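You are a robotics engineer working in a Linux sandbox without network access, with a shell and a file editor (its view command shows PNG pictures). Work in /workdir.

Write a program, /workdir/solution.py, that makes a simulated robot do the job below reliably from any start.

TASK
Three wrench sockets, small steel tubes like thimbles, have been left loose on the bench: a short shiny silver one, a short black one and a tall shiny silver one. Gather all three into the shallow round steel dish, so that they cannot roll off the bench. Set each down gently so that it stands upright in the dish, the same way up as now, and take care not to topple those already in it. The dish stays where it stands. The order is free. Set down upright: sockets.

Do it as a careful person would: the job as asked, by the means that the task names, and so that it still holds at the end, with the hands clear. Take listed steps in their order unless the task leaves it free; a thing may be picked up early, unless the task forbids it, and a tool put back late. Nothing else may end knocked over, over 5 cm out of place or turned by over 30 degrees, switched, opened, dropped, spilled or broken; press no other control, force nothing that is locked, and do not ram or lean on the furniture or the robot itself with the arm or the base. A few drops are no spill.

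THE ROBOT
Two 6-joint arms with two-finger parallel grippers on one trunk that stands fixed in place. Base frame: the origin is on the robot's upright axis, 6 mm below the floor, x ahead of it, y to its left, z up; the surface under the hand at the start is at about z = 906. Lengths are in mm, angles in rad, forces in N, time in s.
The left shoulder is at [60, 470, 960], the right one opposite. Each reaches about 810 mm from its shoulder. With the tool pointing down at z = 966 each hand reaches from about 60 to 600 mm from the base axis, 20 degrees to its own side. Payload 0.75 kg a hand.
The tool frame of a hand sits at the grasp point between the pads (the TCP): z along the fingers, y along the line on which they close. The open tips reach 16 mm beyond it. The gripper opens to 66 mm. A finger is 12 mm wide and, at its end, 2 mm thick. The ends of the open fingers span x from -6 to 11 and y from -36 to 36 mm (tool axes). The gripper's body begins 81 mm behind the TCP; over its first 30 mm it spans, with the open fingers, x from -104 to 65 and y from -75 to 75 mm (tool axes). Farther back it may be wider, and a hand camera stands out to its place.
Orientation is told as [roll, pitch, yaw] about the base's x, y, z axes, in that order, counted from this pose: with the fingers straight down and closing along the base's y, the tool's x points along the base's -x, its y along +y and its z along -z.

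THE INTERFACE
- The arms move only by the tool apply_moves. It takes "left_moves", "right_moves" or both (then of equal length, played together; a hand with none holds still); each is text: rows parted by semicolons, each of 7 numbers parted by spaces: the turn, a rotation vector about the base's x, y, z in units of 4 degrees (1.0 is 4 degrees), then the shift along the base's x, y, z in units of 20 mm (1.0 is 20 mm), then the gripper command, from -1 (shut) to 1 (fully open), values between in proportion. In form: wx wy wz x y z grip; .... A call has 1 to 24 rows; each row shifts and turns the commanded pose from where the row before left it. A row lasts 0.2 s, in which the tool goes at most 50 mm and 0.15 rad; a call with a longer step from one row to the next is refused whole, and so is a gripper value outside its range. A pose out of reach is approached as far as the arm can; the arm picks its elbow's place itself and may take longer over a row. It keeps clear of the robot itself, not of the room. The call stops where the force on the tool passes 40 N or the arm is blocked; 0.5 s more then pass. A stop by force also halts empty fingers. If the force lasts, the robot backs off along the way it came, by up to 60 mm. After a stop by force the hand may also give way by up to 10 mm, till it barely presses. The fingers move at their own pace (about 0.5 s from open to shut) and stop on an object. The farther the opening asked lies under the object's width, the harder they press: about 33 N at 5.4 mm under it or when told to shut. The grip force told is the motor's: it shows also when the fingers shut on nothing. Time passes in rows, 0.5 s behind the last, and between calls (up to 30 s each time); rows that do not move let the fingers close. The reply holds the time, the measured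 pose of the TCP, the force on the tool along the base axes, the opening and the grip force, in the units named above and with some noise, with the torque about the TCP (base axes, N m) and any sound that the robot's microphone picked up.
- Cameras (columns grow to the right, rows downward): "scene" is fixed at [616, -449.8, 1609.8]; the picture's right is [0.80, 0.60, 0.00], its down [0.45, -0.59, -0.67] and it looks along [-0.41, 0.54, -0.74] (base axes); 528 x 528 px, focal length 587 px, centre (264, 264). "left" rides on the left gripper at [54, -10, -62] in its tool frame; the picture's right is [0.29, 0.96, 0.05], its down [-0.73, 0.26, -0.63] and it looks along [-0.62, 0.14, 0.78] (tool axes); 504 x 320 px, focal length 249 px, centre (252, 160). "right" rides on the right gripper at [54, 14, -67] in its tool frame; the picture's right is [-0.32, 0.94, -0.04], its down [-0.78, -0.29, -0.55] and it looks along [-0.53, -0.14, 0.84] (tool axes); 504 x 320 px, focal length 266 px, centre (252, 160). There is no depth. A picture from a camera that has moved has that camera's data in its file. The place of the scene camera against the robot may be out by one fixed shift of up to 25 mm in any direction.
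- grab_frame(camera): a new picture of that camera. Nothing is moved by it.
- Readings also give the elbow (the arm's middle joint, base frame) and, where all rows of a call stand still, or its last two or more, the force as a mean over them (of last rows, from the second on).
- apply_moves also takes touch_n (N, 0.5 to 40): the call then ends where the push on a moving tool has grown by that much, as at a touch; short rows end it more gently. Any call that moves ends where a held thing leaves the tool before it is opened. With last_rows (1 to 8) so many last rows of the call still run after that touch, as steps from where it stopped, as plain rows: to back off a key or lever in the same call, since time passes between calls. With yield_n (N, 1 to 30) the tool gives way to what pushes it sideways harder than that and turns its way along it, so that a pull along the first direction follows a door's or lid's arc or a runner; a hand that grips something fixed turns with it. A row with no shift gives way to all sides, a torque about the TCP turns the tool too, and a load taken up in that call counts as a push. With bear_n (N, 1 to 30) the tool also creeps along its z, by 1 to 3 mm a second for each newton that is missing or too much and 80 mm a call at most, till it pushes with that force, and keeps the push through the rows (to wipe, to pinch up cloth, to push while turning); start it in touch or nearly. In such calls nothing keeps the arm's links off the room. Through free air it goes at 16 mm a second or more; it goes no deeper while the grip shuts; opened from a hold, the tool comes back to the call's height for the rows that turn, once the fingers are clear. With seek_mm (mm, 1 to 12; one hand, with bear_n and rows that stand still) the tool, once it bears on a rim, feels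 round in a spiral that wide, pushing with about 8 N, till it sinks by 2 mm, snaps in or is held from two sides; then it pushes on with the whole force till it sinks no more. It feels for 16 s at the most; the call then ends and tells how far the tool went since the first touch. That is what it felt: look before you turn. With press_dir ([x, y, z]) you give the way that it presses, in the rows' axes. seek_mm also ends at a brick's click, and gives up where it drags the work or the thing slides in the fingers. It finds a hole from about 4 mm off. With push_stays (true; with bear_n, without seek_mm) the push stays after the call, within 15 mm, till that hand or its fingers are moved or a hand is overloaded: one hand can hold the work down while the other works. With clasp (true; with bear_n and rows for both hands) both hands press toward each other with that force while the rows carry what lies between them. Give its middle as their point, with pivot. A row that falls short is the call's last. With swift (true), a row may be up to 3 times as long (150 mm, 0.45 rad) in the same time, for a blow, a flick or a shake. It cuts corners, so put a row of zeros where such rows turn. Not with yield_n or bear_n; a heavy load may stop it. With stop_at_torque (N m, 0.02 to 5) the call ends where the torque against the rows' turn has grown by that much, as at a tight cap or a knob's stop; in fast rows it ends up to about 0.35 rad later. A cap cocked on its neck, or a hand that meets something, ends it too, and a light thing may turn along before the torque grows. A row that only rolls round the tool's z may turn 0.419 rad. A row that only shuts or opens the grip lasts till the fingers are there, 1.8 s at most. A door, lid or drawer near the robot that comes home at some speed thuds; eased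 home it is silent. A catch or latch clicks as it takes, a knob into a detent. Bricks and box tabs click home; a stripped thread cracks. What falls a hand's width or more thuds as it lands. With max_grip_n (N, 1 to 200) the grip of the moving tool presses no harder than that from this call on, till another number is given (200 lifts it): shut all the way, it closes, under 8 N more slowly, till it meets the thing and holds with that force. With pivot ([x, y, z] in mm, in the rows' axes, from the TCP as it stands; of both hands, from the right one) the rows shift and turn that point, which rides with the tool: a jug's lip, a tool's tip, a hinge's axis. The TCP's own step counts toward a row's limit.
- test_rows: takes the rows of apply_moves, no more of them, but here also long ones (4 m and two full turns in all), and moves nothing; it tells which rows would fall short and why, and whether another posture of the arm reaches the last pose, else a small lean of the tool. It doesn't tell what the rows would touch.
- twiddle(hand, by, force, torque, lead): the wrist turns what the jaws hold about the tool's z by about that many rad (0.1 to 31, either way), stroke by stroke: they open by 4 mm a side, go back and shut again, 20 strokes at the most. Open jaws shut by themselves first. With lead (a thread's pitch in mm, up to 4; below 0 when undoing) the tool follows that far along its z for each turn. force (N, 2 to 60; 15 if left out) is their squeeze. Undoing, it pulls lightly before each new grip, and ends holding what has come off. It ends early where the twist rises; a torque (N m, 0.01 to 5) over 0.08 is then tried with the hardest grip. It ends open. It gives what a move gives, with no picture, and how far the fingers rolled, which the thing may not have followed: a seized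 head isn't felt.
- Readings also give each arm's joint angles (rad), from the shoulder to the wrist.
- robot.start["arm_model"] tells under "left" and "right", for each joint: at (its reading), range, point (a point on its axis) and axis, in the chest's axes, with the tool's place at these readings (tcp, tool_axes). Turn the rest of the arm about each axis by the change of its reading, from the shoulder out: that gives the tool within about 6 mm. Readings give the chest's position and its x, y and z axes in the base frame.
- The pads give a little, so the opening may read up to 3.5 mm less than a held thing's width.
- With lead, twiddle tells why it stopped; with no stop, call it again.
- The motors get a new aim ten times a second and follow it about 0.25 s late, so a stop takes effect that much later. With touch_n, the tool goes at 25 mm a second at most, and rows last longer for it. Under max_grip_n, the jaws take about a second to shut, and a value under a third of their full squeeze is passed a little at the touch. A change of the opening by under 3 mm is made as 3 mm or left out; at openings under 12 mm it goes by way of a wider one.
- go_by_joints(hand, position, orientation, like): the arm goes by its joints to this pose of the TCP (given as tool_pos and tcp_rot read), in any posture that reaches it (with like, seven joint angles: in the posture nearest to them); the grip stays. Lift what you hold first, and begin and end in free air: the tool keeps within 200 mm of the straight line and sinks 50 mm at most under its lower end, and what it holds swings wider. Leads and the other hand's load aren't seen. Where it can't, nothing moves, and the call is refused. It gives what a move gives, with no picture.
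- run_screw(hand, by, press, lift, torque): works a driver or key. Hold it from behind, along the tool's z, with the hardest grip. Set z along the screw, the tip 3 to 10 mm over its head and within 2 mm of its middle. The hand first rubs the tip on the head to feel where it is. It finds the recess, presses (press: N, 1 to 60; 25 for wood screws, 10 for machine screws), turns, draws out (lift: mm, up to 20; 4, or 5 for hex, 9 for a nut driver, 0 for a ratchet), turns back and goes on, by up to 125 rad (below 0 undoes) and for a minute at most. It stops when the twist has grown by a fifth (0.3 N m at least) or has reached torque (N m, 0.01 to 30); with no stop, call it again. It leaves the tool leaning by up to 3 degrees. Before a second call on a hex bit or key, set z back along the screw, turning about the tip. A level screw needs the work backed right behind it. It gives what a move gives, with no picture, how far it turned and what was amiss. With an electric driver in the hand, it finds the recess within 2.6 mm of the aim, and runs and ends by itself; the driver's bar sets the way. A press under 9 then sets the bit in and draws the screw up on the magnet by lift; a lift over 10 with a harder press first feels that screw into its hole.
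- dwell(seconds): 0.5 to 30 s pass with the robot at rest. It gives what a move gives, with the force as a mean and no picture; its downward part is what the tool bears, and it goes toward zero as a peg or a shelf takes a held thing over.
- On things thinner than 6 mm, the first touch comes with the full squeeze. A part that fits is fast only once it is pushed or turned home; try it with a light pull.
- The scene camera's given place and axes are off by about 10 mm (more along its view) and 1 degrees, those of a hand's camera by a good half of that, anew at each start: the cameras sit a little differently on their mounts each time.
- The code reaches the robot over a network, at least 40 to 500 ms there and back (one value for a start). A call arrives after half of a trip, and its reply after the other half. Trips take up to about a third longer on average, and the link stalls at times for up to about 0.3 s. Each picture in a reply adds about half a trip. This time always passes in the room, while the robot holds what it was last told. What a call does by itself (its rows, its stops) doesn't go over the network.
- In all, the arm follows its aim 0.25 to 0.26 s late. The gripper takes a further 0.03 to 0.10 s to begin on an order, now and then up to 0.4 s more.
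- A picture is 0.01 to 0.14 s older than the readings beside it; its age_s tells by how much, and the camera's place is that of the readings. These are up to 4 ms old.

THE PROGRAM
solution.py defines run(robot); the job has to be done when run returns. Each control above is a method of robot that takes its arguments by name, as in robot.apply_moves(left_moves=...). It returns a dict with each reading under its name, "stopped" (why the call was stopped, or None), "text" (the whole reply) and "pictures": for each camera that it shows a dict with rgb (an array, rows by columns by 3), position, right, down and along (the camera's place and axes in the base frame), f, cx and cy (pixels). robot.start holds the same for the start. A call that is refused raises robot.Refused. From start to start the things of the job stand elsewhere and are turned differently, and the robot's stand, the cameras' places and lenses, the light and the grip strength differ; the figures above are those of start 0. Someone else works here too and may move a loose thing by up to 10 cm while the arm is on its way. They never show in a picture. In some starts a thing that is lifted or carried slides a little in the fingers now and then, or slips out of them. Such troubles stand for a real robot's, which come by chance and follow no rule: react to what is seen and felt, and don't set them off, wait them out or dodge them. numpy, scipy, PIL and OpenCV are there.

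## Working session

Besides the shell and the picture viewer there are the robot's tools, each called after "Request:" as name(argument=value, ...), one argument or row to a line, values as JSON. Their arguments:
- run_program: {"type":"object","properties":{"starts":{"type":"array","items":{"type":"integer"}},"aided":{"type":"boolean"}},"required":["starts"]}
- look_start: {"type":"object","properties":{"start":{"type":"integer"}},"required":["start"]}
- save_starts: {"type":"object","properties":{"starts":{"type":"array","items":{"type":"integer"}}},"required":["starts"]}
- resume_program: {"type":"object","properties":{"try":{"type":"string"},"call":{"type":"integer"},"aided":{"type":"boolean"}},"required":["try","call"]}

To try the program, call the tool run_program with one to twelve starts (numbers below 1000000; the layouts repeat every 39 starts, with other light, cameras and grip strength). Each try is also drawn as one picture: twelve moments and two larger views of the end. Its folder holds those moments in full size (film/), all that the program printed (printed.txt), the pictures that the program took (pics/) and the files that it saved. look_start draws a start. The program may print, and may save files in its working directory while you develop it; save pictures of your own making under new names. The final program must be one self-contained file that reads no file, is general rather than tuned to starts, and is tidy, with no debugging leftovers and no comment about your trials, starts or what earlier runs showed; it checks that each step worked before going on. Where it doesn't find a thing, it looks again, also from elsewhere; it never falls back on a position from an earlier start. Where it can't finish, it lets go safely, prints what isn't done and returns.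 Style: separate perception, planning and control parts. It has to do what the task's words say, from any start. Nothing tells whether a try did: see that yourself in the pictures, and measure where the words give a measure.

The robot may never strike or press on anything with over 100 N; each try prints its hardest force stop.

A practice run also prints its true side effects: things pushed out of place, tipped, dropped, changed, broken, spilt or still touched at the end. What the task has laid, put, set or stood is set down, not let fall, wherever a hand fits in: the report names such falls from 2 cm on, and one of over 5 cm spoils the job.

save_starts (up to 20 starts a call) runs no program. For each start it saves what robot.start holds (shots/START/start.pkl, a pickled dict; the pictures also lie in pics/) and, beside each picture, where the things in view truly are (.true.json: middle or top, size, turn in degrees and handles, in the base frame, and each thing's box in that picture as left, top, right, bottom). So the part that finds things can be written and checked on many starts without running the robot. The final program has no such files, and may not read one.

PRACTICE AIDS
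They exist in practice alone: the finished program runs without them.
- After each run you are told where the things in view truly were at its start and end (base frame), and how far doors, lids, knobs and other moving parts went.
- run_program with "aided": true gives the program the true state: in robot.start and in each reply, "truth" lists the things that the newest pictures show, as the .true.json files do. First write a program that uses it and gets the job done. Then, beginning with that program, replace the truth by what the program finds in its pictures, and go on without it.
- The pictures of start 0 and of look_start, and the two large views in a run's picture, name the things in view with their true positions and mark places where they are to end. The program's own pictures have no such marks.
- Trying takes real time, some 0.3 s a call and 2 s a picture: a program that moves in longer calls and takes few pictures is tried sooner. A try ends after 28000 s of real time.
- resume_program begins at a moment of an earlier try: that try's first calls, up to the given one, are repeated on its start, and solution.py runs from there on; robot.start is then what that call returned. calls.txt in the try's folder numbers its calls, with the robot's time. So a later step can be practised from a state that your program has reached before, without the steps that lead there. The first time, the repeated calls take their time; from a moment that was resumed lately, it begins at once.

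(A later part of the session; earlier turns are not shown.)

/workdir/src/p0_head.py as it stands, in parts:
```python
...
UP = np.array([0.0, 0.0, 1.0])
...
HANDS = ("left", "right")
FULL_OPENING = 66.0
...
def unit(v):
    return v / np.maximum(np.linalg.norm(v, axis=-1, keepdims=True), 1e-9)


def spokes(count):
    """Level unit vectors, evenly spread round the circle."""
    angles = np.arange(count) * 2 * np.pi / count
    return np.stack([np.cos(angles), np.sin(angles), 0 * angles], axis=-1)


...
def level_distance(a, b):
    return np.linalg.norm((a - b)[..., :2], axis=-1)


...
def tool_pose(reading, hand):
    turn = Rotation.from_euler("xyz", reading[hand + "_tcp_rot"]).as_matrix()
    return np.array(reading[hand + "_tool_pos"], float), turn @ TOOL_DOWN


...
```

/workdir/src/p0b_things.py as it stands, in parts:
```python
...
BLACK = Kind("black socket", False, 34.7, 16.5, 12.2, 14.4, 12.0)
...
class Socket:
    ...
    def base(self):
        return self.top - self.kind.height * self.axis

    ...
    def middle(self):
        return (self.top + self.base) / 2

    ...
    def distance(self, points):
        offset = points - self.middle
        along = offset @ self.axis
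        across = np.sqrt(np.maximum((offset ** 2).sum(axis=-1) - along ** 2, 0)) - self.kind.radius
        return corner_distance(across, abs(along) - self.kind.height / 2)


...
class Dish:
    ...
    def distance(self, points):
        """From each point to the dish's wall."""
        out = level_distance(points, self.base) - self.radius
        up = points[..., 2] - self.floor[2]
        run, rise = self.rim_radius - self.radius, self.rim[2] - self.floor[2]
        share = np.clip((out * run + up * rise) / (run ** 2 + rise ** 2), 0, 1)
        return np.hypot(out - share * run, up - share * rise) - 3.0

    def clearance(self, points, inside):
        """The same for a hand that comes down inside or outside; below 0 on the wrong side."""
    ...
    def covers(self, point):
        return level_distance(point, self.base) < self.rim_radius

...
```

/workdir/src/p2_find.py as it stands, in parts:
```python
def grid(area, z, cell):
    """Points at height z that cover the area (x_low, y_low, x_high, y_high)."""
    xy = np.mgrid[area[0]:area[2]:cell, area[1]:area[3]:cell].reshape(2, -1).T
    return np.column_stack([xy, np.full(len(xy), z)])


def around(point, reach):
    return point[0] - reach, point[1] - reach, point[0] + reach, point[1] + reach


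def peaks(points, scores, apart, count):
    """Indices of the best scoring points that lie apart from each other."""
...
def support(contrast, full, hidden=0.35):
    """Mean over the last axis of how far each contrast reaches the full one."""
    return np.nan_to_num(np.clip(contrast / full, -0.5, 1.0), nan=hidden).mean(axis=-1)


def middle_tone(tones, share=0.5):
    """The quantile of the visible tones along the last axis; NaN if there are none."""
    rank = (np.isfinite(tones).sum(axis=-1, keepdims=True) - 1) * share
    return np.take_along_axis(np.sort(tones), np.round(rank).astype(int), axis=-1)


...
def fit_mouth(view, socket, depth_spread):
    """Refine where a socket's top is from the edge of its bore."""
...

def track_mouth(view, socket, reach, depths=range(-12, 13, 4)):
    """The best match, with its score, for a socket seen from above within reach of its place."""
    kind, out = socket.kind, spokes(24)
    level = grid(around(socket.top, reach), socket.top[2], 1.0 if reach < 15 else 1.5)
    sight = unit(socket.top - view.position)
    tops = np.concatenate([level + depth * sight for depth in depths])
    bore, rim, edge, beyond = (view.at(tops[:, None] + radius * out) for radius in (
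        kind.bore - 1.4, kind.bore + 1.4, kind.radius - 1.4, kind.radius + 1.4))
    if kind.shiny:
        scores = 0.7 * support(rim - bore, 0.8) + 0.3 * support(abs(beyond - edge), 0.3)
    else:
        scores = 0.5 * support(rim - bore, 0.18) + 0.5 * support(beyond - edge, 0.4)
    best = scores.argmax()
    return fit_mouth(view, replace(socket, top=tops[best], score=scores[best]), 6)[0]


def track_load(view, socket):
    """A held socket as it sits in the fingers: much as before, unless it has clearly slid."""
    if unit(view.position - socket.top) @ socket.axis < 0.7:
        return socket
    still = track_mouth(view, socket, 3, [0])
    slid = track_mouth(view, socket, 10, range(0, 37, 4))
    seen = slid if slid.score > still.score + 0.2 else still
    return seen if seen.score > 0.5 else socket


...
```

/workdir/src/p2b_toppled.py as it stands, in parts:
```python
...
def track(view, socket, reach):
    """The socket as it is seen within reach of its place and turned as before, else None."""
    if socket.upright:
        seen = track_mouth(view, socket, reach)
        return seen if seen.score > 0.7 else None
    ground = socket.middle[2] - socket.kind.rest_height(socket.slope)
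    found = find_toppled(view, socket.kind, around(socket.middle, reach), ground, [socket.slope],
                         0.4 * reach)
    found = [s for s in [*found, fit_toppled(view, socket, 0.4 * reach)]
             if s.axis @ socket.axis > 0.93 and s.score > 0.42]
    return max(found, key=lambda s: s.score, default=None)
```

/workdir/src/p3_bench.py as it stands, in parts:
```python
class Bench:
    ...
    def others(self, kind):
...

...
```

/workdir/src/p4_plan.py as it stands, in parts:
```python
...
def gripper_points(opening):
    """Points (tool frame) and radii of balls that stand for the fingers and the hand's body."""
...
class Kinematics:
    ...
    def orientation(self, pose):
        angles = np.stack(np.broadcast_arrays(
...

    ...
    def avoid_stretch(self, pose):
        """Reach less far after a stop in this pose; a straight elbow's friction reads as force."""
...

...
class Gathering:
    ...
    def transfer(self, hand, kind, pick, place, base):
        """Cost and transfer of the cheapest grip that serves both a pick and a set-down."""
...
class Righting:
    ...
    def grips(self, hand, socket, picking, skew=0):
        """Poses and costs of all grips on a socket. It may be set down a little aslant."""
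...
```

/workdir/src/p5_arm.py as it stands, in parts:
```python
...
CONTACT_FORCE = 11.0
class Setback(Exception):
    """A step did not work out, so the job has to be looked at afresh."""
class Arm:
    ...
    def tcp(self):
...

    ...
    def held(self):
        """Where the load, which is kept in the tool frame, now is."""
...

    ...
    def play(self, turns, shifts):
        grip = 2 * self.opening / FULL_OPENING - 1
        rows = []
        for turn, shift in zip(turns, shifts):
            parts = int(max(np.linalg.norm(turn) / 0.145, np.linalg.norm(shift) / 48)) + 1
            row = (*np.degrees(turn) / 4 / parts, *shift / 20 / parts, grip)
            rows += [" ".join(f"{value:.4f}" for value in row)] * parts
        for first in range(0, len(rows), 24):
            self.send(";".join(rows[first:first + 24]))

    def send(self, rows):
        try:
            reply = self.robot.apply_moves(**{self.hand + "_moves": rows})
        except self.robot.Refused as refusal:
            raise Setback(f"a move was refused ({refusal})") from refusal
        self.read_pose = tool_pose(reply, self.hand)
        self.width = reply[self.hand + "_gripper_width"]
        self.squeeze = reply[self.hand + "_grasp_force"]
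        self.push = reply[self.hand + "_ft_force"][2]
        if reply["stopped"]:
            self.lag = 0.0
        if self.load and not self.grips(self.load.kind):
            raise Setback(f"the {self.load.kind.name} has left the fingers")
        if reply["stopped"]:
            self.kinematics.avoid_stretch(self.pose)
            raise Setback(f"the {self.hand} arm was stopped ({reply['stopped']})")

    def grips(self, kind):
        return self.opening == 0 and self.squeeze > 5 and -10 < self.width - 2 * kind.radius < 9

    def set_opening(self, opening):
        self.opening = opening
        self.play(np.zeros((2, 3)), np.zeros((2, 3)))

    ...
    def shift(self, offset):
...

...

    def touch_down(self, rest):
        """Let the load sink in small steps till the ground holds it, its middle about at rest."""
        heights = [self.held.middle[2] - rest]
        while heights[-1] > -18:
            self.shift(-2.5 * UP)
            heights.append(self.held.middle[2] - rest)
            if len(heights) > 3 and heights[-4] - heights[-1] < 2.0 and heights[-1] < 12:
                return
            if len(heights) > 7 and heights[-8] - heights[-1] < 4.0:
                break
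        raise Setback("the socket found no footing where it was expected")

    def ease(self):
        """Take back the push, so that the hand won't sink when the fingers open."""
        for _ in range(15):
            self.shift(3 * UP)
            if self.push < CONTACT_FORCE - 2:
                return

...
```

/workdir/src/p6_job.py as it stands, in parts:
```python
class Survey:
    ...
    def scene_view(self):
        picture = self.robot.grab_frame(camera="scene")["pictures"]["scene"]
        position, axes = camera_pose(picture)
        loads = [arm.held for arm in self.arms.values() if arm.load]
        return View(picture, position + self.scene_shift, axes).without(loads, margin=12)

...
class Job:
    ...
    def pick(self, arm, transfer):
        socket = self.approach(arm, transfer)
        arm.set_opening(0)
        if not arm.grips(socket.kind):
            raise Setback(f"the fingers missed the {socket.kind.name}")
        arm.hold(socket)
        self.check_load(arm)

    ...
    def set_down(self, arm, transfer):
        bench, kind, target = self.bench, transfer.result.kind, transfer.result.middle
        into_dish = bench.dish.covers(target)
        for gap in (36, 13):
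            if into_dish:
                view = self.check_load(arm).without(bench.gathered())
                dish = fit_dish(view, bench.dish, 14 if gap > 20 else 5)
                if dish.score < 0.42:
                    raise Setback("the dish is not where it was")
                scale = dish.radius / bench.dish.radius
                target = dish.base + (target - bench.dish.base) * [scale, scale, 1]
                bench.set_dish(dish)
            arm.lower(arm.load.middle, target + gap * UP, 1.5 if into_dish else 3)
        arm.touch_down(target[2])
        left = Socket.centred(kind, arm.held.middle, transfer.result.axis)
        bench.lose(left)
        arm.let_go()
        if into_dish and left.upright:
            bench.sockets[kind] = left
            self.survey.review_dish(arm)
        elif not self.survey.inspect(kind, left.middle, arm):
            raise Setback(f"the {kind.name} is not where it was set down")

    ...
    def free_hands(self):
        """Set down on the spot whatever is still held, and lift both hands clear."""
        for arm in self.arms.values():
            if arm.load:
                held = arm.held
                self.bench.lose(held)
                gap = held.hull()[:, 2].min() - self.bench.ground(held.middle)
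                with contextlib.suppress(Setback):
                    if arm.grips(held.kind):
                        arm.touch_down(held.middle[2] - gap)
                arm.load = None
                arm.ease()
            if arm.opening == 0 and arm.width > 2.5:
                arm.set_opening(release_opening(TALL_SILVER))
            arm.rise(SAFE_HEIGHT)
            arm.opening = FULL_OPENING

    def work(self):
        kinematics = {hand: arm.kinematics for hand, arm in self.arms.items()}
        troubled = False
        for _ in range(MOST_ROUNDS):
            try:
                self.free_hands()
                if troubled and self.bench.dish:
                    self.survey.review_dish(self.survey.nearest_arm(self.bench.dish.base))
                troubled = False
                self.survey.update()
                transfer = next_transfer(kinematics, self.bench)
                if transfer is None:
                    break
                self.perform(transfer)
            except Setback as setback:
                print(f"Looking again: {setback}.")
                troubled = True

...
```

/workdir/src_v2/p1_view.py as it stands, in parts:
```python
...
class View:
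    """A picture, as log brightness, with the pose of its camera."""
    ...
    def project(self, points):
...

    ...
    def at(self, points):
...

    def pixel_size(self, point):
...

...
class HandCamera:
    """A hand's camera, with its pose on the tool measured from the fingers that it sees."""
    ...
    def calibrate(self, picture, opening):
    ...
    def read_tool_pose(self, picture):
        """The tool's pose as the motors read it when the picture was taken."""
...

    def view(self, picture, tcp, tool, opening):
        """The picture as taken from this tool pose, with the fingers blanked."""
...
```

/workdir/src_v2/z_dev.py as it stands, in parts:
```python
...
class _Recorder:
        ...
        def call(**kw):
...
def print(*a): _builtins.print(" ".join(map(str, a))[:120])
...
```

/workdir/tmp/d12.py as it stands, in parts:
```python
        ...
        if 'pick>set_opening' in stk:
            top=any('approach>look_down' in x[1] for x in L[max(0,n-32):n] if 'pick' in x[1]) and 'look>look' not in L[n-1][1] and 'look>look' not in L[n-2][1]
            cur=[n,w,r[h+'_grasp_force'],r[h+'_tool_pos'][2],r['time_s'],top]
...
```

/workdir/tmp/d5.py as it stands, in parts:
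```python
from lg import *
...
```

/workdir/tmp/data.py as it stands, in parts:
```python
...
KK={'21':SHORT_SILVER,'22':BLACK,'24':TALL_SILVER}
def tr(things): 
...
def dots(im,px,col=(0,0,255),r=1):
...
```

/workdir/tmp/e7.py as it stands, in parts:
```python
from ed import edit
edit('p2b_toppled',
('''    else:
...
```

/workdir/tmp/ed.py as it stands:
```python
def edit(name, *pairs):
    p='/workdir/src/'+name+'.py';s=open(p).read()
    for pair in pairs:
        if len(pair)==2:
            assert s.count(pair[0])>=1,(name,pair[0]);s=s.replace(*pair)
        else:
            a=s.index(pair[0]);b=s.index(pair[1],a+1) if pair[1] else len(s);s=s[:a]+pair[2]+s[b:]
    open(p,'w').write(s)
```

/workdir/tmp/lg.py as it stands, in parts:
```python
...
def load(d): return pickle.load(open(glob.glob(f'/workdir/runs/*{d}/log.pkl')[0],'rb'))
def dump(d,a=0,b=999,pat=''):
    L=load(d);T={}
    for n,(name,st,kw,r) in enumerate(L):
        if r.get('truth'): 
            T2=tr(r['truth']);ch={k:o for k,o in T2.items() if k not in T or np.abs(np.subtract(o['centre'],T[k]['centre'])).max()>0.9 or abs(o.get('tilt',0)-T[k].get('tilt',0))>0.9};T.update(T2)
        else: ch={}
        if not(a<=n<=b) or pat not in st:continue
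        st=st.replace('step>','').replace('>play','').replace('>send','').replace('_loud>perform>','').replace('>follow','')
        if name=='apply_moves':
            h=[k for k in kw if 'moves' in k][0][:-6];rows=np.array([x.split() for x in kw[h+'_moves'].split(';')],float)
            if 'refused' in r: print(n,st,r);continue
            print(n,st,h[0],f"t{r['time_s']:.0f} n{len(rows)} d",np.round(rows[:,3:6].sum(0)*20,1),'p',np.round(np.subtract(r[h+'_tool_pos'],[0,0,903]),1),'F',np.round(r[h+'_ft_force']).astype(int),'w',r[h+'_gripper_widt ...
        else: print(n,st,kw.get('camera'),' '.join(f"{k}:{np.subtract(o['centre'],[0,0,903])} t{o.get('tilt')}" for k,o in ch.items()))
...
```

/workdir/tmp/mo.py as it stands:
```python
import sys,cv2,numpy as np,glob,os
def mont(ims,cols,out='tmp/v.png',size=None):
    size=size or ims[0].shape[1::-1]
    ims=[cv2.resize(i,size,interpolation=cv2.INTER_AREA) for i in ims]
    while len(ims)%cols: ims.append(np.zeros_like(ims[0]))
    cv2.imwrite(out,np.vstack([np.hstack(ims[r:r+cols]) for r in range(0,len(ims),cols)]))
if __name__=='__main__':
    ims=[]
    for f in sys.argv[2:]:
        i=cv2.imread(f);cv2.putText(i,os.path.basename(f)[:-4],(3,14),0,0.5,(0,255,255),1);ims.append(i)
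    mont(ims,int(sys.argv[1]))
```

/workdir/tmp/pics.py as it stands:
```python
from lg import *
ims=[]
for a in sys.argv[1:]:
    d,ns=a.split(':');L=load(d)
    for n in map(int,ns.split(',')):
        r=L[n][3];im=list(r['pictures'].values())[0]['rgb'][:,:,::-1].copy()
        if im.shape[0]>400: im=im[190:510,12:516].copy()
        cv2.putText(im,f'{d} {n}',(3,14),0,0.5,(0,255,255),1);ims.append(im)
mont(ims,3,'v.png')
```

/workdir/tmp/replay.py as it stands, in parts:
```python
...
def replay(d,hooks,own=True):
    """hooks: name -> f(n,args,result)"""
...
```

```bash
cd /workdir/tmp && python3 lg.py 013_start19 135 460 | grep -E "2[24]:|pa:" | sed 's/_sabotage>//; s/>look_down//; s/>look//g' | cut -c1-150 | head -20; python3 lg.py 013_start19 159 218 | cut -c1-130 | sed 's/_sabotage>//; s/>shift>move//; s/pick>approach>//' | grep -v "free_hands\|park\|hover"
```

```text
251 pick>approach left 24:[516.  37.  20.] t89
163 look_down>look right 
166 review_dish>look_down>look left 
167 update>scene_view scene 
169 update>search>inspect>look_down>look left 
171 update>search>inspect>look_down>look left 
173 update>search><genexpr>>search_views>open_view>scene_view scene 
175 update>search><genexpr>>inspect>look_down>look left 
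177 update>open_view>scene_view scene 
182 look>look left 
184 review_dish>look_down>look left 
185 update>scene_view scene 
187 update>search>inspect>look_down>look left 
189 update>search>inspect>look_down>look left 
191 update>open_view>scene_view scene 
196 look_down>look right 
198 look_down>look right 
200 move r t388 n3 d [ 19.   21.6 -52.4] p [522.   33.7  92.2] F [2 4 4] w 53.8  
201 look>look right 
202 move r t390 n3 d [-4.8 -3.9  5.4] p [518.9  29.3  70.9] F [22 27  2] w 53.8  
203 look>look right 
204 lower r t391 n1 d [ -0.9   3.  -30.6] p [517.5  29.3  60.5] F [12 12  4] w 53.8  
205 lower r t392 n1 d [ -0.3   1.9 -22.1] p [516.3  30.4  48.6] F [-14 -17  -2] w 53.8  
206 look>look right 
207 lower r t393 n1 d [  0.8   1.8 -14. ] p [518.1  33.1  43.7] F [0 0 8] w 53.8  
208 lower r t394 n1 d [ -1.4  -1.2 -13. ] p [519.2  34.6  42.8] F [ 9 13 17] w 53.5  
209 lower r t395 n1 d [0.  0.  5.9] p [519.3  34.6  42.8] F [11 12 15] w 53.5  
215 review_dish>look_down>look left 
216 update>scene_view scene 
218 update>open_view>scene_view scene 
```

```bash
cd /workdir/tmp && python3 pics.py 013_start19:163,166,171,182,198,206,215,251 2>&1 | tail -1;  python3 lg.py 013_start19 435 480 | cut -c1-130 | sed 's/_sabotage>//; s/>shift>move//; s/pick>approach>//' | grep "lower\|look>look"
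```

```text
441 look>look left 
443 look>look left 
444 lower l t843 n2 d [-0.9  1.2 -2.6] p [524.8  59.1  57.2] F [ 10 -13   3] w 53.0  
445 lower l t844 n1 d [  1.   -0.4 -17.7] p [525.4  58.7  51.1] F [0 0 4] w 53.0  
446 look>look left 
447 lower l t846 n1 d [ -0.2  -0.2 -14. ] p [526.2  58.7  40.3] F [ 4 -4  8] w 53.0  
448 lower l t846 n1 d [ -0.6  -0.  -14. ] p [529.4  59.7  36.6] F [ 6 -9 14] w 52.5  
449 lower l t847 n1 d [ -3.9  -1.  -14. ] p [529.9  59.7  35.7] F [ 7 -8 21] w 52.5  
450 lower l t848 n1 d [ 0.  -0.1  6.4] p [529.9  59.9  35.6] F [ 10 -11  18] w 53.0  
464 look>look left 
466 look>look left 
467 lower l t880 n1 d [  1.    1.8 -17.4] p [524.2  57.7  55.7] F [ 6 -7  4] w 53.0  
468 lower l t881 n1 d [ 1.4  1.4 -8.4] p [525.1  59.7  49.2] F [ 4 -6  4] w 53.0  
469 look>look left 
470 lower l t882 n1 d [  1.6  -3.3 -14. ] p [527.2  57.9  40.6] F [-3  3  5] w 53.0  
471 lower l t883 n1 d [ -0.   -1.3 -14. ] p [531.2  56.1  39.5] F [-1 -2 13] w 52.5  
472 lower l t884 n1 d [ 0.  -0.   5.6] p [531.5  56.2  39.2] F [-4  5  7] w 53.0  
```

View /workdir/tmp/v.png

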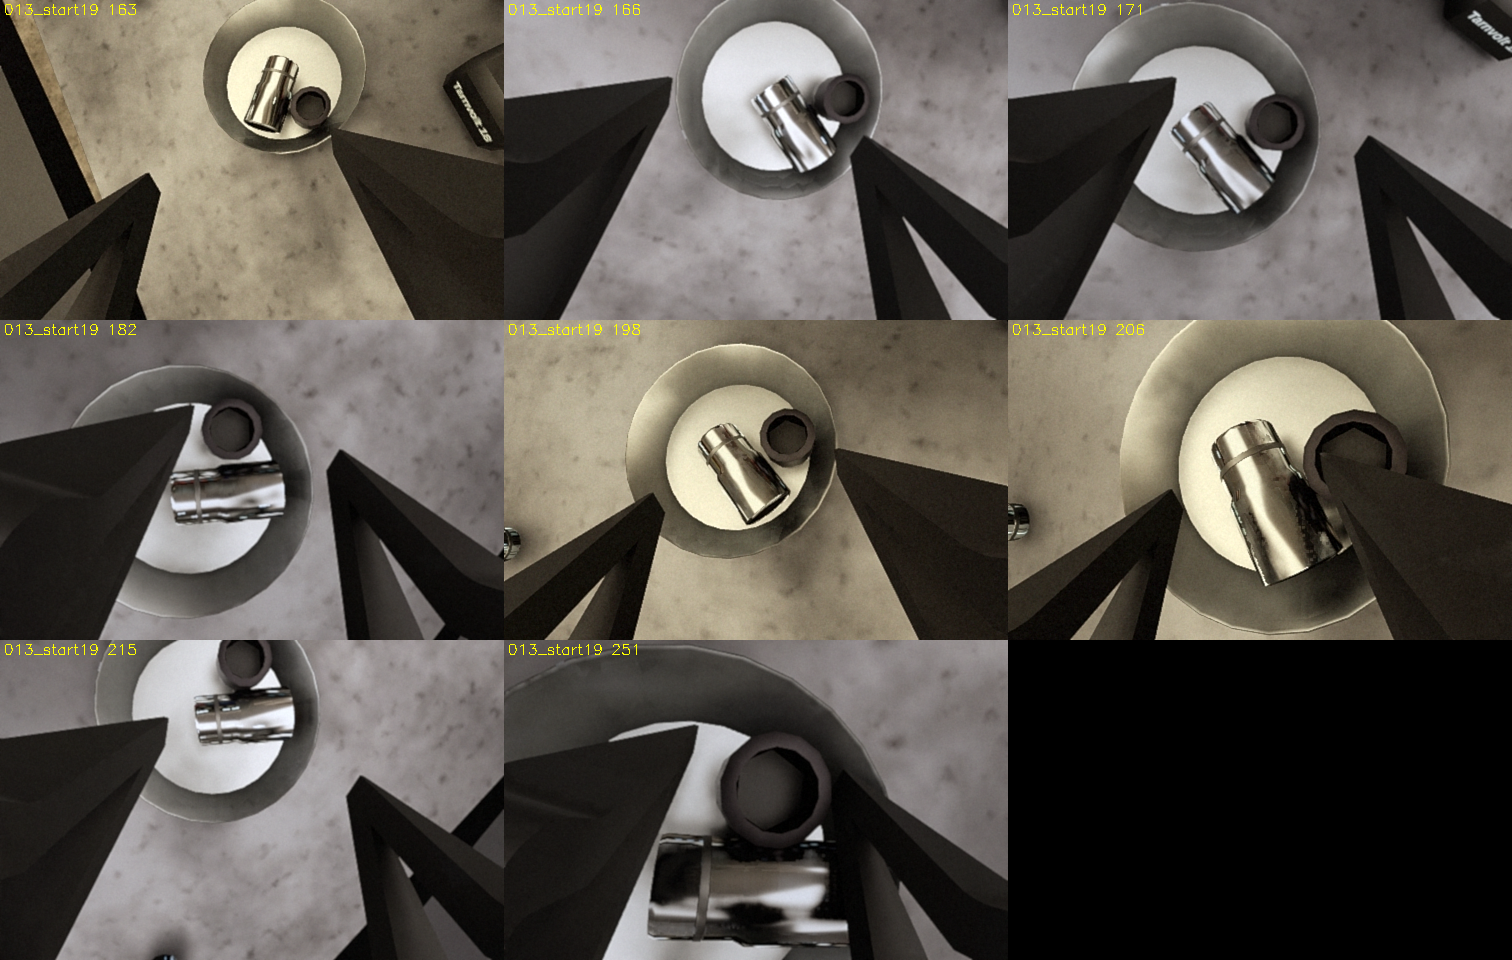

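```bash
cd /workdir/tmp && cat > mkup.py <<'E'
from lg import *
out=[]
for d in sorted(os.listdir('../runs')):
    if int(d[:3])<8:continue
    L=load(d);st=L[0][3]
    if not st.get('truth'):continue
    T0=tr(st['truth']);bz=T0['24']['centre'][2]-32;cams={}
    for h in HANDS:
        cams[h]=HandCamera(st['pictures'][h],*tool_pose(st,h));cams[h].calibrate(st['pictures'][h],66)
    TT=[tr(x[3].get('truth') or []) for x in L];W={h:66 for h in HANDS};last={}
    for n,(name,stk,kw,r) in enumerate(L):
        for h in HANDS: W[h]=r.get(h+'_gripper_width',W[h])
        if name!='grab_frame' or kw['camera']=='scene' or 'check_load' in stk:continue
        c=kw['camera'];p=r['pictures'][c];v=None
        for k in KK:
            a=next((t[k] for t in TT[n::-1] if k in t),None);b=next((t[k] for t in TT[n:] if k in t),a)
            if not a or a['centre'][2]>bz+KK[k].height/2+8:continue
            sure=np.abs(np.subtract(a['centre'],b['centre']))[:2].max()<4 and abs(a['tilt']-b['tilt'])<5
            if not sure:continue
            ctr=np.array(a['centre'])-bz*UP;tcp,tool=cams[c].read_tool_pose(p)
            if level_distance(tcp,ctr)>60:continue
            key=(k,c,*(ctr//5),round(tcp[2]/20))
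            if key in last:continue
            last[key]=1
            v=v or cams[c].view(p,tcp-bz*UP,tool,W[c])
            if np.isnan(v.at(ctr+KK[k].height/2*UP+17*spokes(12))).sum()>4:continue
            px=v.project(ctr+KK[k].height/2*UP);R=int(55/v.pixel_size(ctr+KK[k].height/2*UP));x0,y0=np.maximum(px.astype(int)-R,0);x1,y1=px.astype(int)+R
            vd=dict(position=v.position,axes=v.axes,focal=v.focal,middle=v.middle-[x0,y0],tone=v.tone[y0:y1,x0:x1].astype(np.float16))
            out.append((f'{d[1:3]}_{d[9:]} {n}',vd,k,ctr,a['tilt'],tcp[2]-bz))
pickle.dump(out,open('up.pkl','wb'));print(len(out),[(k,sum(o[2]==k and o[4]<10 for o in out),sum(o[2]==k and o[4]>10 for o in out)) for k in KK])
E
timeout 560 python3 mkup.py; ls -la up.pkl
cat > evup.py <<'E'
from lg import *
D=[x for x in pickle.load(open('up.pkl','rb')) if x[2] in sys.argv[1].split(',')];R=[]
for tag,vd,k,ctr,tilt,h in D:
    v=View.__new__(View);v.__dict__=dict(vd);v.tone=v.tone.astype(np.float32);K=KK[k]
    s=track_mouth(v,Socket(K,np.array([*ctr[:2],K.height+2])),20);R.append((s.score,tilt,tag,v,s))
pos=sorted([r for r in R if r[1]<10],key=lambda r:r[0]);neg=sorted([r for r in R if r[1]>10],key=lambda r:-r[0])
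print('pos',len(pos),np.percentile([r[0] for r in pos],[0,1,2,5,10,25,50]),'neg',len(neg),np.percentile([r[0] for r in neg],[100,95,90,75,50]))
ims=[]
for sc,tilt,tag,v,s in pos[:20]+neg[:10]:
    c=v.project(s.top);Z=70/(28/v.pixel_size(s.top));M=np.array([[Z,0,70-Z*c[0]],[0,Z,70-Z*c[1]]])
    im=cv2.warpAffine(np.clip((np.nan_to_num(v.tone)-2.6)*87,0,255).astype(np.uint8),M,(140,140));im=cv2.cvtColor(im,cv2.COLOR_GRAY2BGR)
    dots(im,(v.project(s.top+s.kind.bore*spokes(12))-c)*Z+70);cv2.putText(im,f'{tag} {sc:.2f}',(2,10),0,0.38,(0,255,255),1);ims.append(im)
mont(ims,10,'v.png')
E
timeout 300 python3 evup.py 22
```

```text
1506 [('21', 370, 87), ('22', 442, 119), ('24', 319, 169)]
-rw-r--r-- 1 agent agent 187145698 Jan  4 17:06 up.pkl
pos 442 [0.49 0.6  0.64 0.73 0.78 0.9  0.97] neg 119 [0.67 0.56 0.54 0.5  0.48]
```

View /workdir/tmp/v.png

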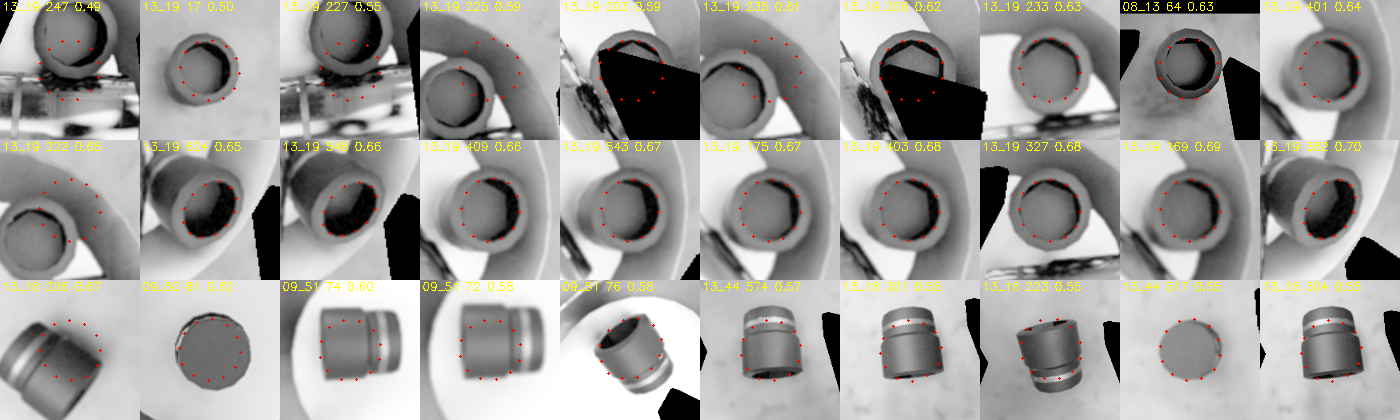

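```bash
cd /workdir/tmp && cat > e8.py <<'E'
from ed import edit
edit('p2_find',
('''        scores = 0.5 * support(rim - bore, 0.18) + 0.5 * support(beyond - edge, 0.4)
''','''        wall = np.fmin(bore, view.at(tops[:, None] + (kind.bore - 0.6) * out))
        uneven = abs(np.hstack([rim, edge]) - middle_tone(rim))
        scores = (0.45 * support(rim - wall - 0.02, 0.12) + 0.2 * support(rim - wall, 0.5)
                  + 0.55 * support(abs(beyond - edge) - 0.02, 0.2) - 0.6 * support(uneven, 0.3, 0.1))
'''))
E
python3 e8.py; timeout 500 python3 evup.py 22
```

```text
pos 442 [0.34 0.57 0.6  0.66 0.72 0.82 0.91] neg 119 [0.6  0.45 0.44 0.4  0.36]
```

View /workdir/tmp/v.png

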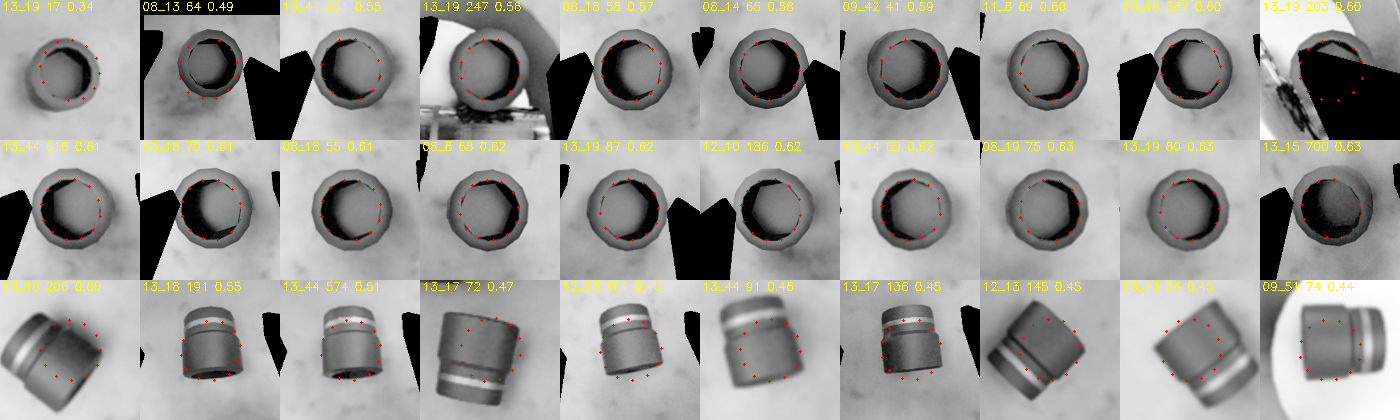

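```bash
cd /workdir/tmp && cat > e9.py <<'E'
from ed import edit
edit('p2_find',
('''def track_mouth(''','''def track_load(''','''def mouth_scores(view, kind, tops):
    """How much a view from above looks like a socket's mouth at each point.

    A shiny rim stands out from the bore. A black one may be no brighter than the bore's
    floor, but it has the same tone all round.
    """
    def ring(radius):
        return view.at(tops[:, None] + radius * spokes(24))

    bore, rim = ring(kind.bore - 1.4), ring(kind.bore + 1.4)
    outline = abs(ring(kind.radius + 1.4) - ring(kind.radius - 1.4))
    if kind.shiny:
        return 0.7 * support(rim - bore, 0.8) + 0.3 * support(outline, 0.3)
    hollow = rim - np.fmin(bore, ring(kind.bore - 0.6))
    return (0.5 * support(hollow - 0.02, 0.12) + 0.25 * support(hollow, 0.5)
            + 0.5 * support(outline - 0.02, 0.2)
            - 0.6 * support(abs(rim - middle_tone(rim)), 0.25, hidden=0.1))


def track_mouth(view, socket, reach, depths):
    """The best match, with its score, for a socket within reach and so much farther away."""
    level = grid(around(socket.top, reach), socket.top[2], 1.0 if reach < 15 else 1.5)
    sights = unit(level - view.position)
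    layers = [level + depth * sights for depth in depths]
    scores = np.concatenate([mouth_scores(view, socket.kind, layer) for layer in layers])
    tops, found = np.concatenate(layers), []
    for index in peaks(tops, scores, 5, 3):
        seen = fit_mouth(view, replace(socket, top=tops[index]), 6)[0]
        seen.score = max(scores[index], mouth_scores(view, socket.kind, seen.top[None])[0])
        found.append(seen)
    return max(found, key=lambda seen: seen.score)


'''))
edit('p2b_toppled',
('''        seen = track_mouth(view, socket, reach)
        return seen if seen.score > 0.7 else None
''','''        depth = 8 if reach < 12 else 20
        seen = track_mouth(view, socket, reach, range(-depth, depth + 1, 4))
        return seen if seen.score > (0.7 if socket.kind.shiny else 0.6) else None
'''))
E
python3 e9.py; sed -i 's/K.height+2\])),20)/K.height+2])),20,range(-20,21,4))/' evup.py; (timeout 560 python3 evup.py 21,24 > ev2.txt; cp v.png v2.png) & timeout 560 python3 evup.py 22; cp v.png v1.png; wait; cat ev2.txt; python3 -c "
import cv2,numpy as np;cv2.imwrite('v.png',np.vstack([cv2.imread('v1.png'),cv2.imread('v2.png')]))"
```

```text
pos 442 [0.4  0.64 0.66 0.7  0.75 0.88 0.98] neg 119 [0.68 0.62 0.58 0.5  0.44]
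pos 689 [0.6  0.77 0.82 0.87 0.9  0.94 0.96] neg 256 [0.76 0.62 0.56 0.5  0.44]
```

View /workdir/tmp/v.png

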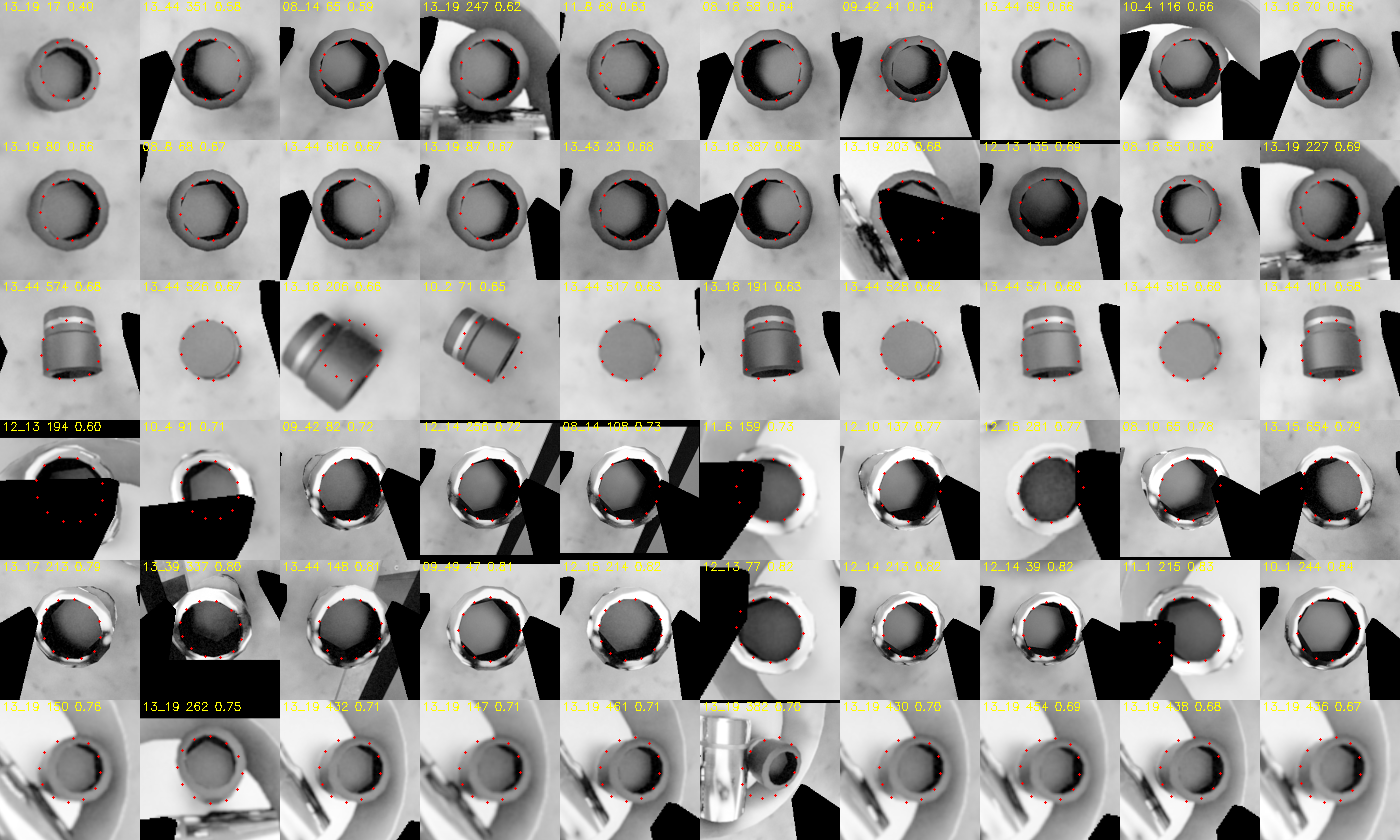

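```bash
cd /workdir/tmp && cat > ft.py <<'E'
from lg import *
import data
def feats(view,kind,tops):
    ring=lambda r:view.at(tops[:,None]+r*spokes(24))
    bore,rim=ring(kind.bore-1.4),ring(kind.bore+1.4);lip=ring(kind.bore-0.6);out=ring(kind.radius+1.4)-ring(kind.radius-1.4)
    hollow=rim-np.fmin(bore,lip)
    return np.stack([support(hollow-0.02,0.12),support(hollow,0.5),support(rim-bore,0.18),support(abs(out)-0.02,0.2),support(out,0.4),
      support(abs(rim-middle_tone(rim)),0.25,0.1),support(abs(rim-np.roll(rim,1,1)),0.15,0.1),support(middle_tone(hollow,0.7),0.6,0),support(middle_tone(rim)-np.fmin(bore,lip),0.4)],1)
names='h12 h50 b18 |o| o unev rough q70 hmed'.split()
D=[x for x in pickle.load(open('up.pkl','rb')) if x[2]=='22']
def prep(x):
    tag,vd,k,ctr,tilt,h=x;v=View.__new__(View);v.__dict__=dict(vd);v.tone=v.tone.astype(np.float32)
    level=grid(around(ctr,26),36.,1.5);s=unit(level-v.position);T=np.concatenate([level+d*s for d in range(-20,21,4)]);F=np.concatenate([feats(v,BLACK,t) for t in np.array_split(T,11)])
    keep=set()
    for w in ([.5,.25,0,.5,0,-.6,0,0,0],[0,0,.5,0,.5,0,0,0,0],[.3,0,0,.4,0,0,-.5,.3,0],[0,0,0,.3,.2,0,-.3,.5,.3]): keep|=set(np.argsort(-F@w)[:60])
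    keep=list(keep);return tag,tilt,h,T[keep]-ctr*[1,1,0],F[keep]
if __name__=='__main__':
    from multiprocessing import Pool
    pickle.dump(Pool(2).map(prep,D),open('ft.pkl','wb'))
E
time OMP_NUM_THREADS=1 timeout 560 python3 ft.py; cat > ft2.py <<'E'
import pickle,numpy as np
from scipy.optimize import minimize
np.set_printoptions(precision=2,suppress=True,linewidth=200)
R=pickle.load(open('ft.pkl','rb'));y=np.array([1 if r[1]<10 else -1 for r in R]);far=np.array([r[2]>95 for r in R])
names='h12 h50 b18 |o| o unev rough q70 hmed'.split()
def S(w):return np.array([(r[4]@w).max() for r in R])
def rep(w):
    s=S(np.array(w));print(np.array(w),'far',np.percentile(s[(y>0)&far],[0,1,2,5,50]),'near',np.percentile(s[(y>0)&~far],[0,1,2,5,50]),'neg',np.percentile(s[y<0],[100,98,95,50]))
    return s
for use in ([0,1,2,3,4,5,6,7,8],[0,3,6,7],[0,3,4,6,7],[2,3,6,7],[2,4,6,7],[3,6,7],[0,4,6,7]):
    def full(x):w=np.zeros(9);w[use]=x;return w
    f=lambda x:np.logaddexp(0,-y*(S(full(x))-0.7)*25).sum()+3*(x@x)
    x=minimize(f,np.array([.25,.05,.05,.3,.1,-.1,-.3,.3,.05])[use],method='L-BFGS-B').x;s=rep(full(x))
r=[r for r in R if r[0]=='13_19 17'][0];i=(r[4]@full(x)).argmax();print(r[3][i],r[4][i])
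E
timeout 300 python3 ft2.py
```

```text
[ 0.27  0.33  0.06  0.52  0.14 -0.14 -0.5   0.15 -0.07] far [0.95 0.97 0.98 1.   1.17] near [0.72 0.81 0.83 0.88 1.06] neg [0.65 0.57 0.56 0.48]
[ 0.51  0.    0.    0.67  0.    0.   -0.7   0.14  0.  ] far [0.96 1.01 1.02 1.04 1.12] near [0.75 0.79 0.81 0.84 1.02] neg [0.67 0.6  0.56 0.5 ]
[ 0.45  0.    0.    0.53  0.16  0.   -0.61  0.16  0.  ] far [0.95 0.96 0.97 0.99 1.12] near [0.71 0.8  0.82 0.87 1.03] neg [0.66 0.58 0.56 0.49]
[ 0.    0.    0.5   0.66  0.    0.   -0.67  0.16  0.  ] far [0.93 0.99 1.   1.01 1.12] near [0.74 0.78 0.8  0.83 1.  ] neg [0.67 0.62 0.59 0.51]
[ 0.    0.    0.44  0.    0.46  0.   -0.64  0.42  0.  ] far [0.78 0.84 0.84 0.88 1.12] near [0.53 0.78 0.8  0.83 1.01] neg [0.72 0.66 0.65 0.49]
[ 0.    0.    0.    0.74  0.    0.   -0.81  0.48  0.  ] far [0.9  0.92 0.92 0.93 1.01] near [0.7  0.73 0.74 0.77 0.9 ] neg [0.71 0.68 0.67 0.56]
[ 0.42  0.    0.    0.    0.43  0.   -0.68  0.46  0.  ] far [0.83 0.86 0.86 0.89 1.11] near [0.55 0.79 0.82 0.84 1.01] neg [0.71 0.65 0.62 0.5 ]
[ 0.1  18.43 24.56] [0.91 0.74 0.8  0.97 0.64 0.2  0.26 1.   0.79]
real	0m13.729s
user	0m26.339s
sys	0m0.228s
```

```bash
cd /workdir/tmp && cat > e10.py <<'E'
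from ed import edit
edit('p2_find',
('''    return (0.5 * support(hollow - 0.02''','''

def track_mouth(''','''    return (0.5 * support(hollow - 0.02, 0.12) + 0.14 * support(middle_tone(hollow, 0.7), 0.6, 0)
            + 0.64 * support(outline - 0.02, 0.2)
            - 0.7 * support(abs(rim - np.roll(rim, 1, axis=1)), 0.15, hidden=0.1))
'''),
('but it has the same tone all round','but its tone runs smoothly all round'))
edit('p2b_toppled',
('''        depth = 8 if reach < 12 else 20
''','''        depth, needed = (8, 0.6) if reach < 12 else (16, 0.7)
'''),
('''seen.score > (0.7 if socket.kind.shiny else 0.6) else''','''seen.score > needed else'''))
edit('p5_arm',
('''    def send(self, rows):''','''    def grips(self, kind):''','''    def call(self, rows):
        """Play the rows and take the readings; gives why the arm was stopped, or None."""
        grip = 2 * self.opening / FULL_OPENING - 1
        text = ";".join(" ".join(f"{value:.4f}" for value in (*row, grip)) for row in rows)
        try:
            reply = self.robot.apply_moves(**{self.hand + "_moves": text})
        except self.robot.Refused as refusal:
            raise Setback(f"a move was refused ({refusal})") from refusal
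        self.read_pose = tool_pose(reply, self.hand)
        self.width = reply[self.hand + "_gripper_width"]
        self.squeeze = reply[self.hand + "_grasp_force"]
        self.push = reply[self.hand + "_ft_force"][2]
        if reply["stopped"]:
            self.lag = 0.0
        return reply["stopped"]

    def send(self, rows):
        """Play the rows and make sure that they ran through and that the load is still held."""
        stopped = self.call(rows)
        if self.load and not self.grips(self.load.kind):
            self.call(np.zeros((1, 6)))
            if not self.grips(self.load.kind):
                raise Setback(f"the {self.load.kind.name} has left the fingers")
        if stopped:
            self.kinematics.avoid_stretch(self.pose)
            raise Setback(f"the {self.hand} arm was stopped ({stopped})")

'''),
('''        grip = 2 * self.opening / FULL_OPENING - 1
        rows = []
''','''        rows = []
'''),
('''            row = (*np.degrees(turn) / 4 / parts, *shift / 20 / parts, grip)
            rows += [" ".join(f"{value:.4f}" for value in row)] * parts
''','''            rows += [np.concatenate([np.degrees(turn) / 4, shift / 20]) / parts] * parts
'''),
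('''self.send(";".join(rows[first:first + 24]))''','''self.send(rows[first:first + 24])'''),
('''        self.play(np.zeros((2, 3)), np.zeros((2, 3)))''','''        self.send(np.zeros((2, 6)))'''),
('''    def touch_down(self, rest):''','''    def ease(self):''','''    def touch_down(self, rest, slack):
        """Let the load sink in small steps till it is borne, its middle within slack of rest."""
        heights = [self.held.middle[2] - rest]
        while heights[-1] > -slack - 6:
            self.shift(-2.5 * UP)
            heights.append(self.held.middle[2] - rest)
            if len(heights) > 3 and heights[-4] - heights[-1] < 2.0:
                if heights[-1] < slack:
                    return
                if self.push > CONTACT_FORCE + 4:
                    break
        raise Setback("the socket found no footing where it was expected")

'''))
edit('p6_job',
('''        for gap in (36, 13):
''','''        slack = 12 + 9 * abs(transfer.place.lean - transfer.pick.lean)
        for gap in (36, slack + 1):
'''),
('''arm.touch_down(target[2])''','''arm.touch_down(target[2], slack)'''),
('''arm.touch_down(held.middle[2] - gap)''','''arm.touch_down(held.middle[2] - gap, 25)'''))
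E
python3 e10.py; sed -i 's/,20,range(-20,21,4))/,26,range(-16,17,4))/' evup.py; timeout 560 python3 evup.py 22 & timeout 500 python3 d5.py | cut -c1-200; wait
```

```text
007_start4 131:sh 0.77 [1 2 6]
007_start6 103:ta 0.71 [-1 -1 -3] | 150:sh 0.71 [0 0 3]
008_start15 71:sh 0.77 [  6  14 -32]
008_start19 168:sh 0.67 [-1  0 -3] | 172:sh 0.67 [-1  0 -4]
010_start2 234:ta 0.64 [0 0 4] | 241:ta 0.65 [0 0 4]
012_start12 25:sh 0.67 [0 0 4] | 29:sh 0.68 [ 0  0 -3] | 32:sh 0.69 [ 0  0 -3]
012_start15 40:sh 0.70 [0 0 3] | 156:ta 0.74 [  0   0 -25] | 161:ta 0.61 [  0  -2 -15]
013_start17 290:sh 0.70 [0 0 5] | 294:sh 0.69 [0 0 5]
013_start43 267:sh 0.66 [-4 -1 -3] | 270:sh 0.72 [ -6  -1 -10]
013_start44 397:bl 0.61 [-2  5 -6] | 404:bl 0.51 [ 1 -2  4]
pos 442 [0.76 0.8  0.82 0.86 0.9  0.97 1.05] neg 119 [0.64 0.54 0.53 0.51 0.48]
```

View /workdir/tmp/v.png

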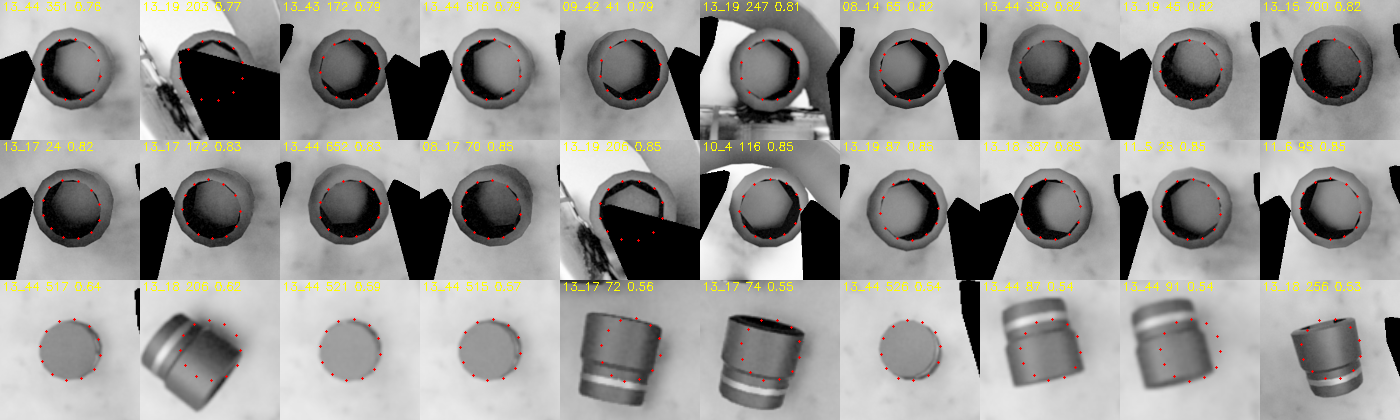

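```bash
cd /workdir/tmp && sed -i 's/slid.score > still.score + 0.2/slid.score > still.score + 0.14/' ../src/p2_find.py; python3 - <<'E'
from lg import *
L=load('013_start19');last=None;out=[]
for n,x in enumerate(L):
    if 'look>look' in x[1]:last=n
    if 'free_hands' in x[1] and last and n>370: out.append((last,np.round(np.subtract(L[n-1][3][list(L[n-1][2])[0][:-6]+'_tool_pos'],[0,0,903])).tolist() if L[n-1][0]=='apply_moves' else None));last=None
print(out)
os.system('python3 pics.py 013_start19:'+','.join(str(o[0]) for o in out[:6]))
E
cat > d2.py <<'E'
from replay import *
cases=[]
def hook(d,a0,b0):
    def nt(n,a,t):
        if t is None or not a0<=n<=b0: return
        arms,bench=a;arm=arms[t.hand]
        P,R=gripper_points(t.opening);W=t.pick.position+(P-t.pad)@arm.orientation(t.pick).T
        dd=bench.dish.clearance(W,True)-R;i=dd.argmin()
        print(d,n,t.hand,np.degrees([t.pick.twist,t.pick.lean,t.pick.roll]).round(),'sock',t.socket.middle.round(),t.socket.axis,'dish',bench.dish.base.round(),round(bench.dish.radius,1),'clear',dd[i].round(1),P[i],[(s.kind.name[:2],s.middle.round(),round(np.degrees(s.slope)),(s.distance(W)-R).min().round()) for s in bench.others(t.socket.kind) if bench.dish.covers(s.middle)])
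        cases.append((d,n,dict(dish=(bench.dish.base,bench.dish.radius),socks=[(s.kind.name,s.top,s.axis) for s in bench.sockets.values()],cl=bench.clutter.cells.data)))
        if n>b0-15: raise Done
    replay(d,{'next_transfer':nt})
hook('013_start19',360,520)
pickle.dump(cases,open('cases2.pkl','wb'))
E
timeout 560 python3 d2.py
```

```text
[(385, [516.0, 46.0, 36.0]), (446, [530.0, 60.0, 36.0]), (469, [532.0, 56.0, 39.0]), (491, [520.0, 65.0, 71.0]), (523, [518.0, 39.0, 45.0]), (551, [532.0, 58.0, 25.0]), (581, [529.0, 55.0, 40.0]), (604, [517.0, 39.0, 45.0]), (627, [529.0, 50.0, 36.0]), (649, [519.0, 36.0, 46.0]), (674, [533.0, 53.0, 37.0])]
013_start19 369 left [-104.   19.   21.] sock [522.  35.  23.] [-0.75 -0.65  0.09] dish [542.  47.   0.] 63.2 clear 1.1 [-20.63 -52.39 -38.  ] []
013_start19 405 left [-165.   28.    0.] sock [518.  48.  23.] [-0.79 -0.61  0.09] dish [540.  63.   0.] 57.1 clear 0.0 [-1.3  2.2 16. ] [('bl', array([552.,  19.,  27.]), -52, np.float64(37.0))]
013_start19 434 left [-110.   39.   13.] sock [533.  59.  23.] [-0.81 -0.58  0.09] dish [540.  63.   0.] 57.1 clear 0.1 [-20.63 -52.39 -38.  ] [('bl', array([552.,  19.,  27.]), -52, np.float64(-4.0))]
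013_start19 457 left [-107.   39.   13.] sock [532.  61.  23.] [-0.78 -0.62  0.09] dish [538.  61.   0.] 57.2 clear 2.2 [-20.63 -52.39 -38.  ] [('bl', array([552.,  19.,  27.]), -52, np.float64(-3.0))]
013_start19 479 left [ 90.  28. -23.] sock [533.  58.  23.] [-0.7  -0.71  0.09] dish [538.  62.   0.] 57.2 clear -2.0 [-20.63  52.39 -38.  ] [('bl', array([552.,  19.,  27.]), -52, np.float64(-2.0))]
013_start19 511 right [159.  39. -13.] sock [529.  53.  23.] [-0.81 -0.58  0.09] dish [536.  57.   0.] 56.9 clear -3.0 [-14.9   45.43 -22.  ] [('bl', array([552.,  19.,  27.]), -52, np.float64(-8.0))]
ended  682
```

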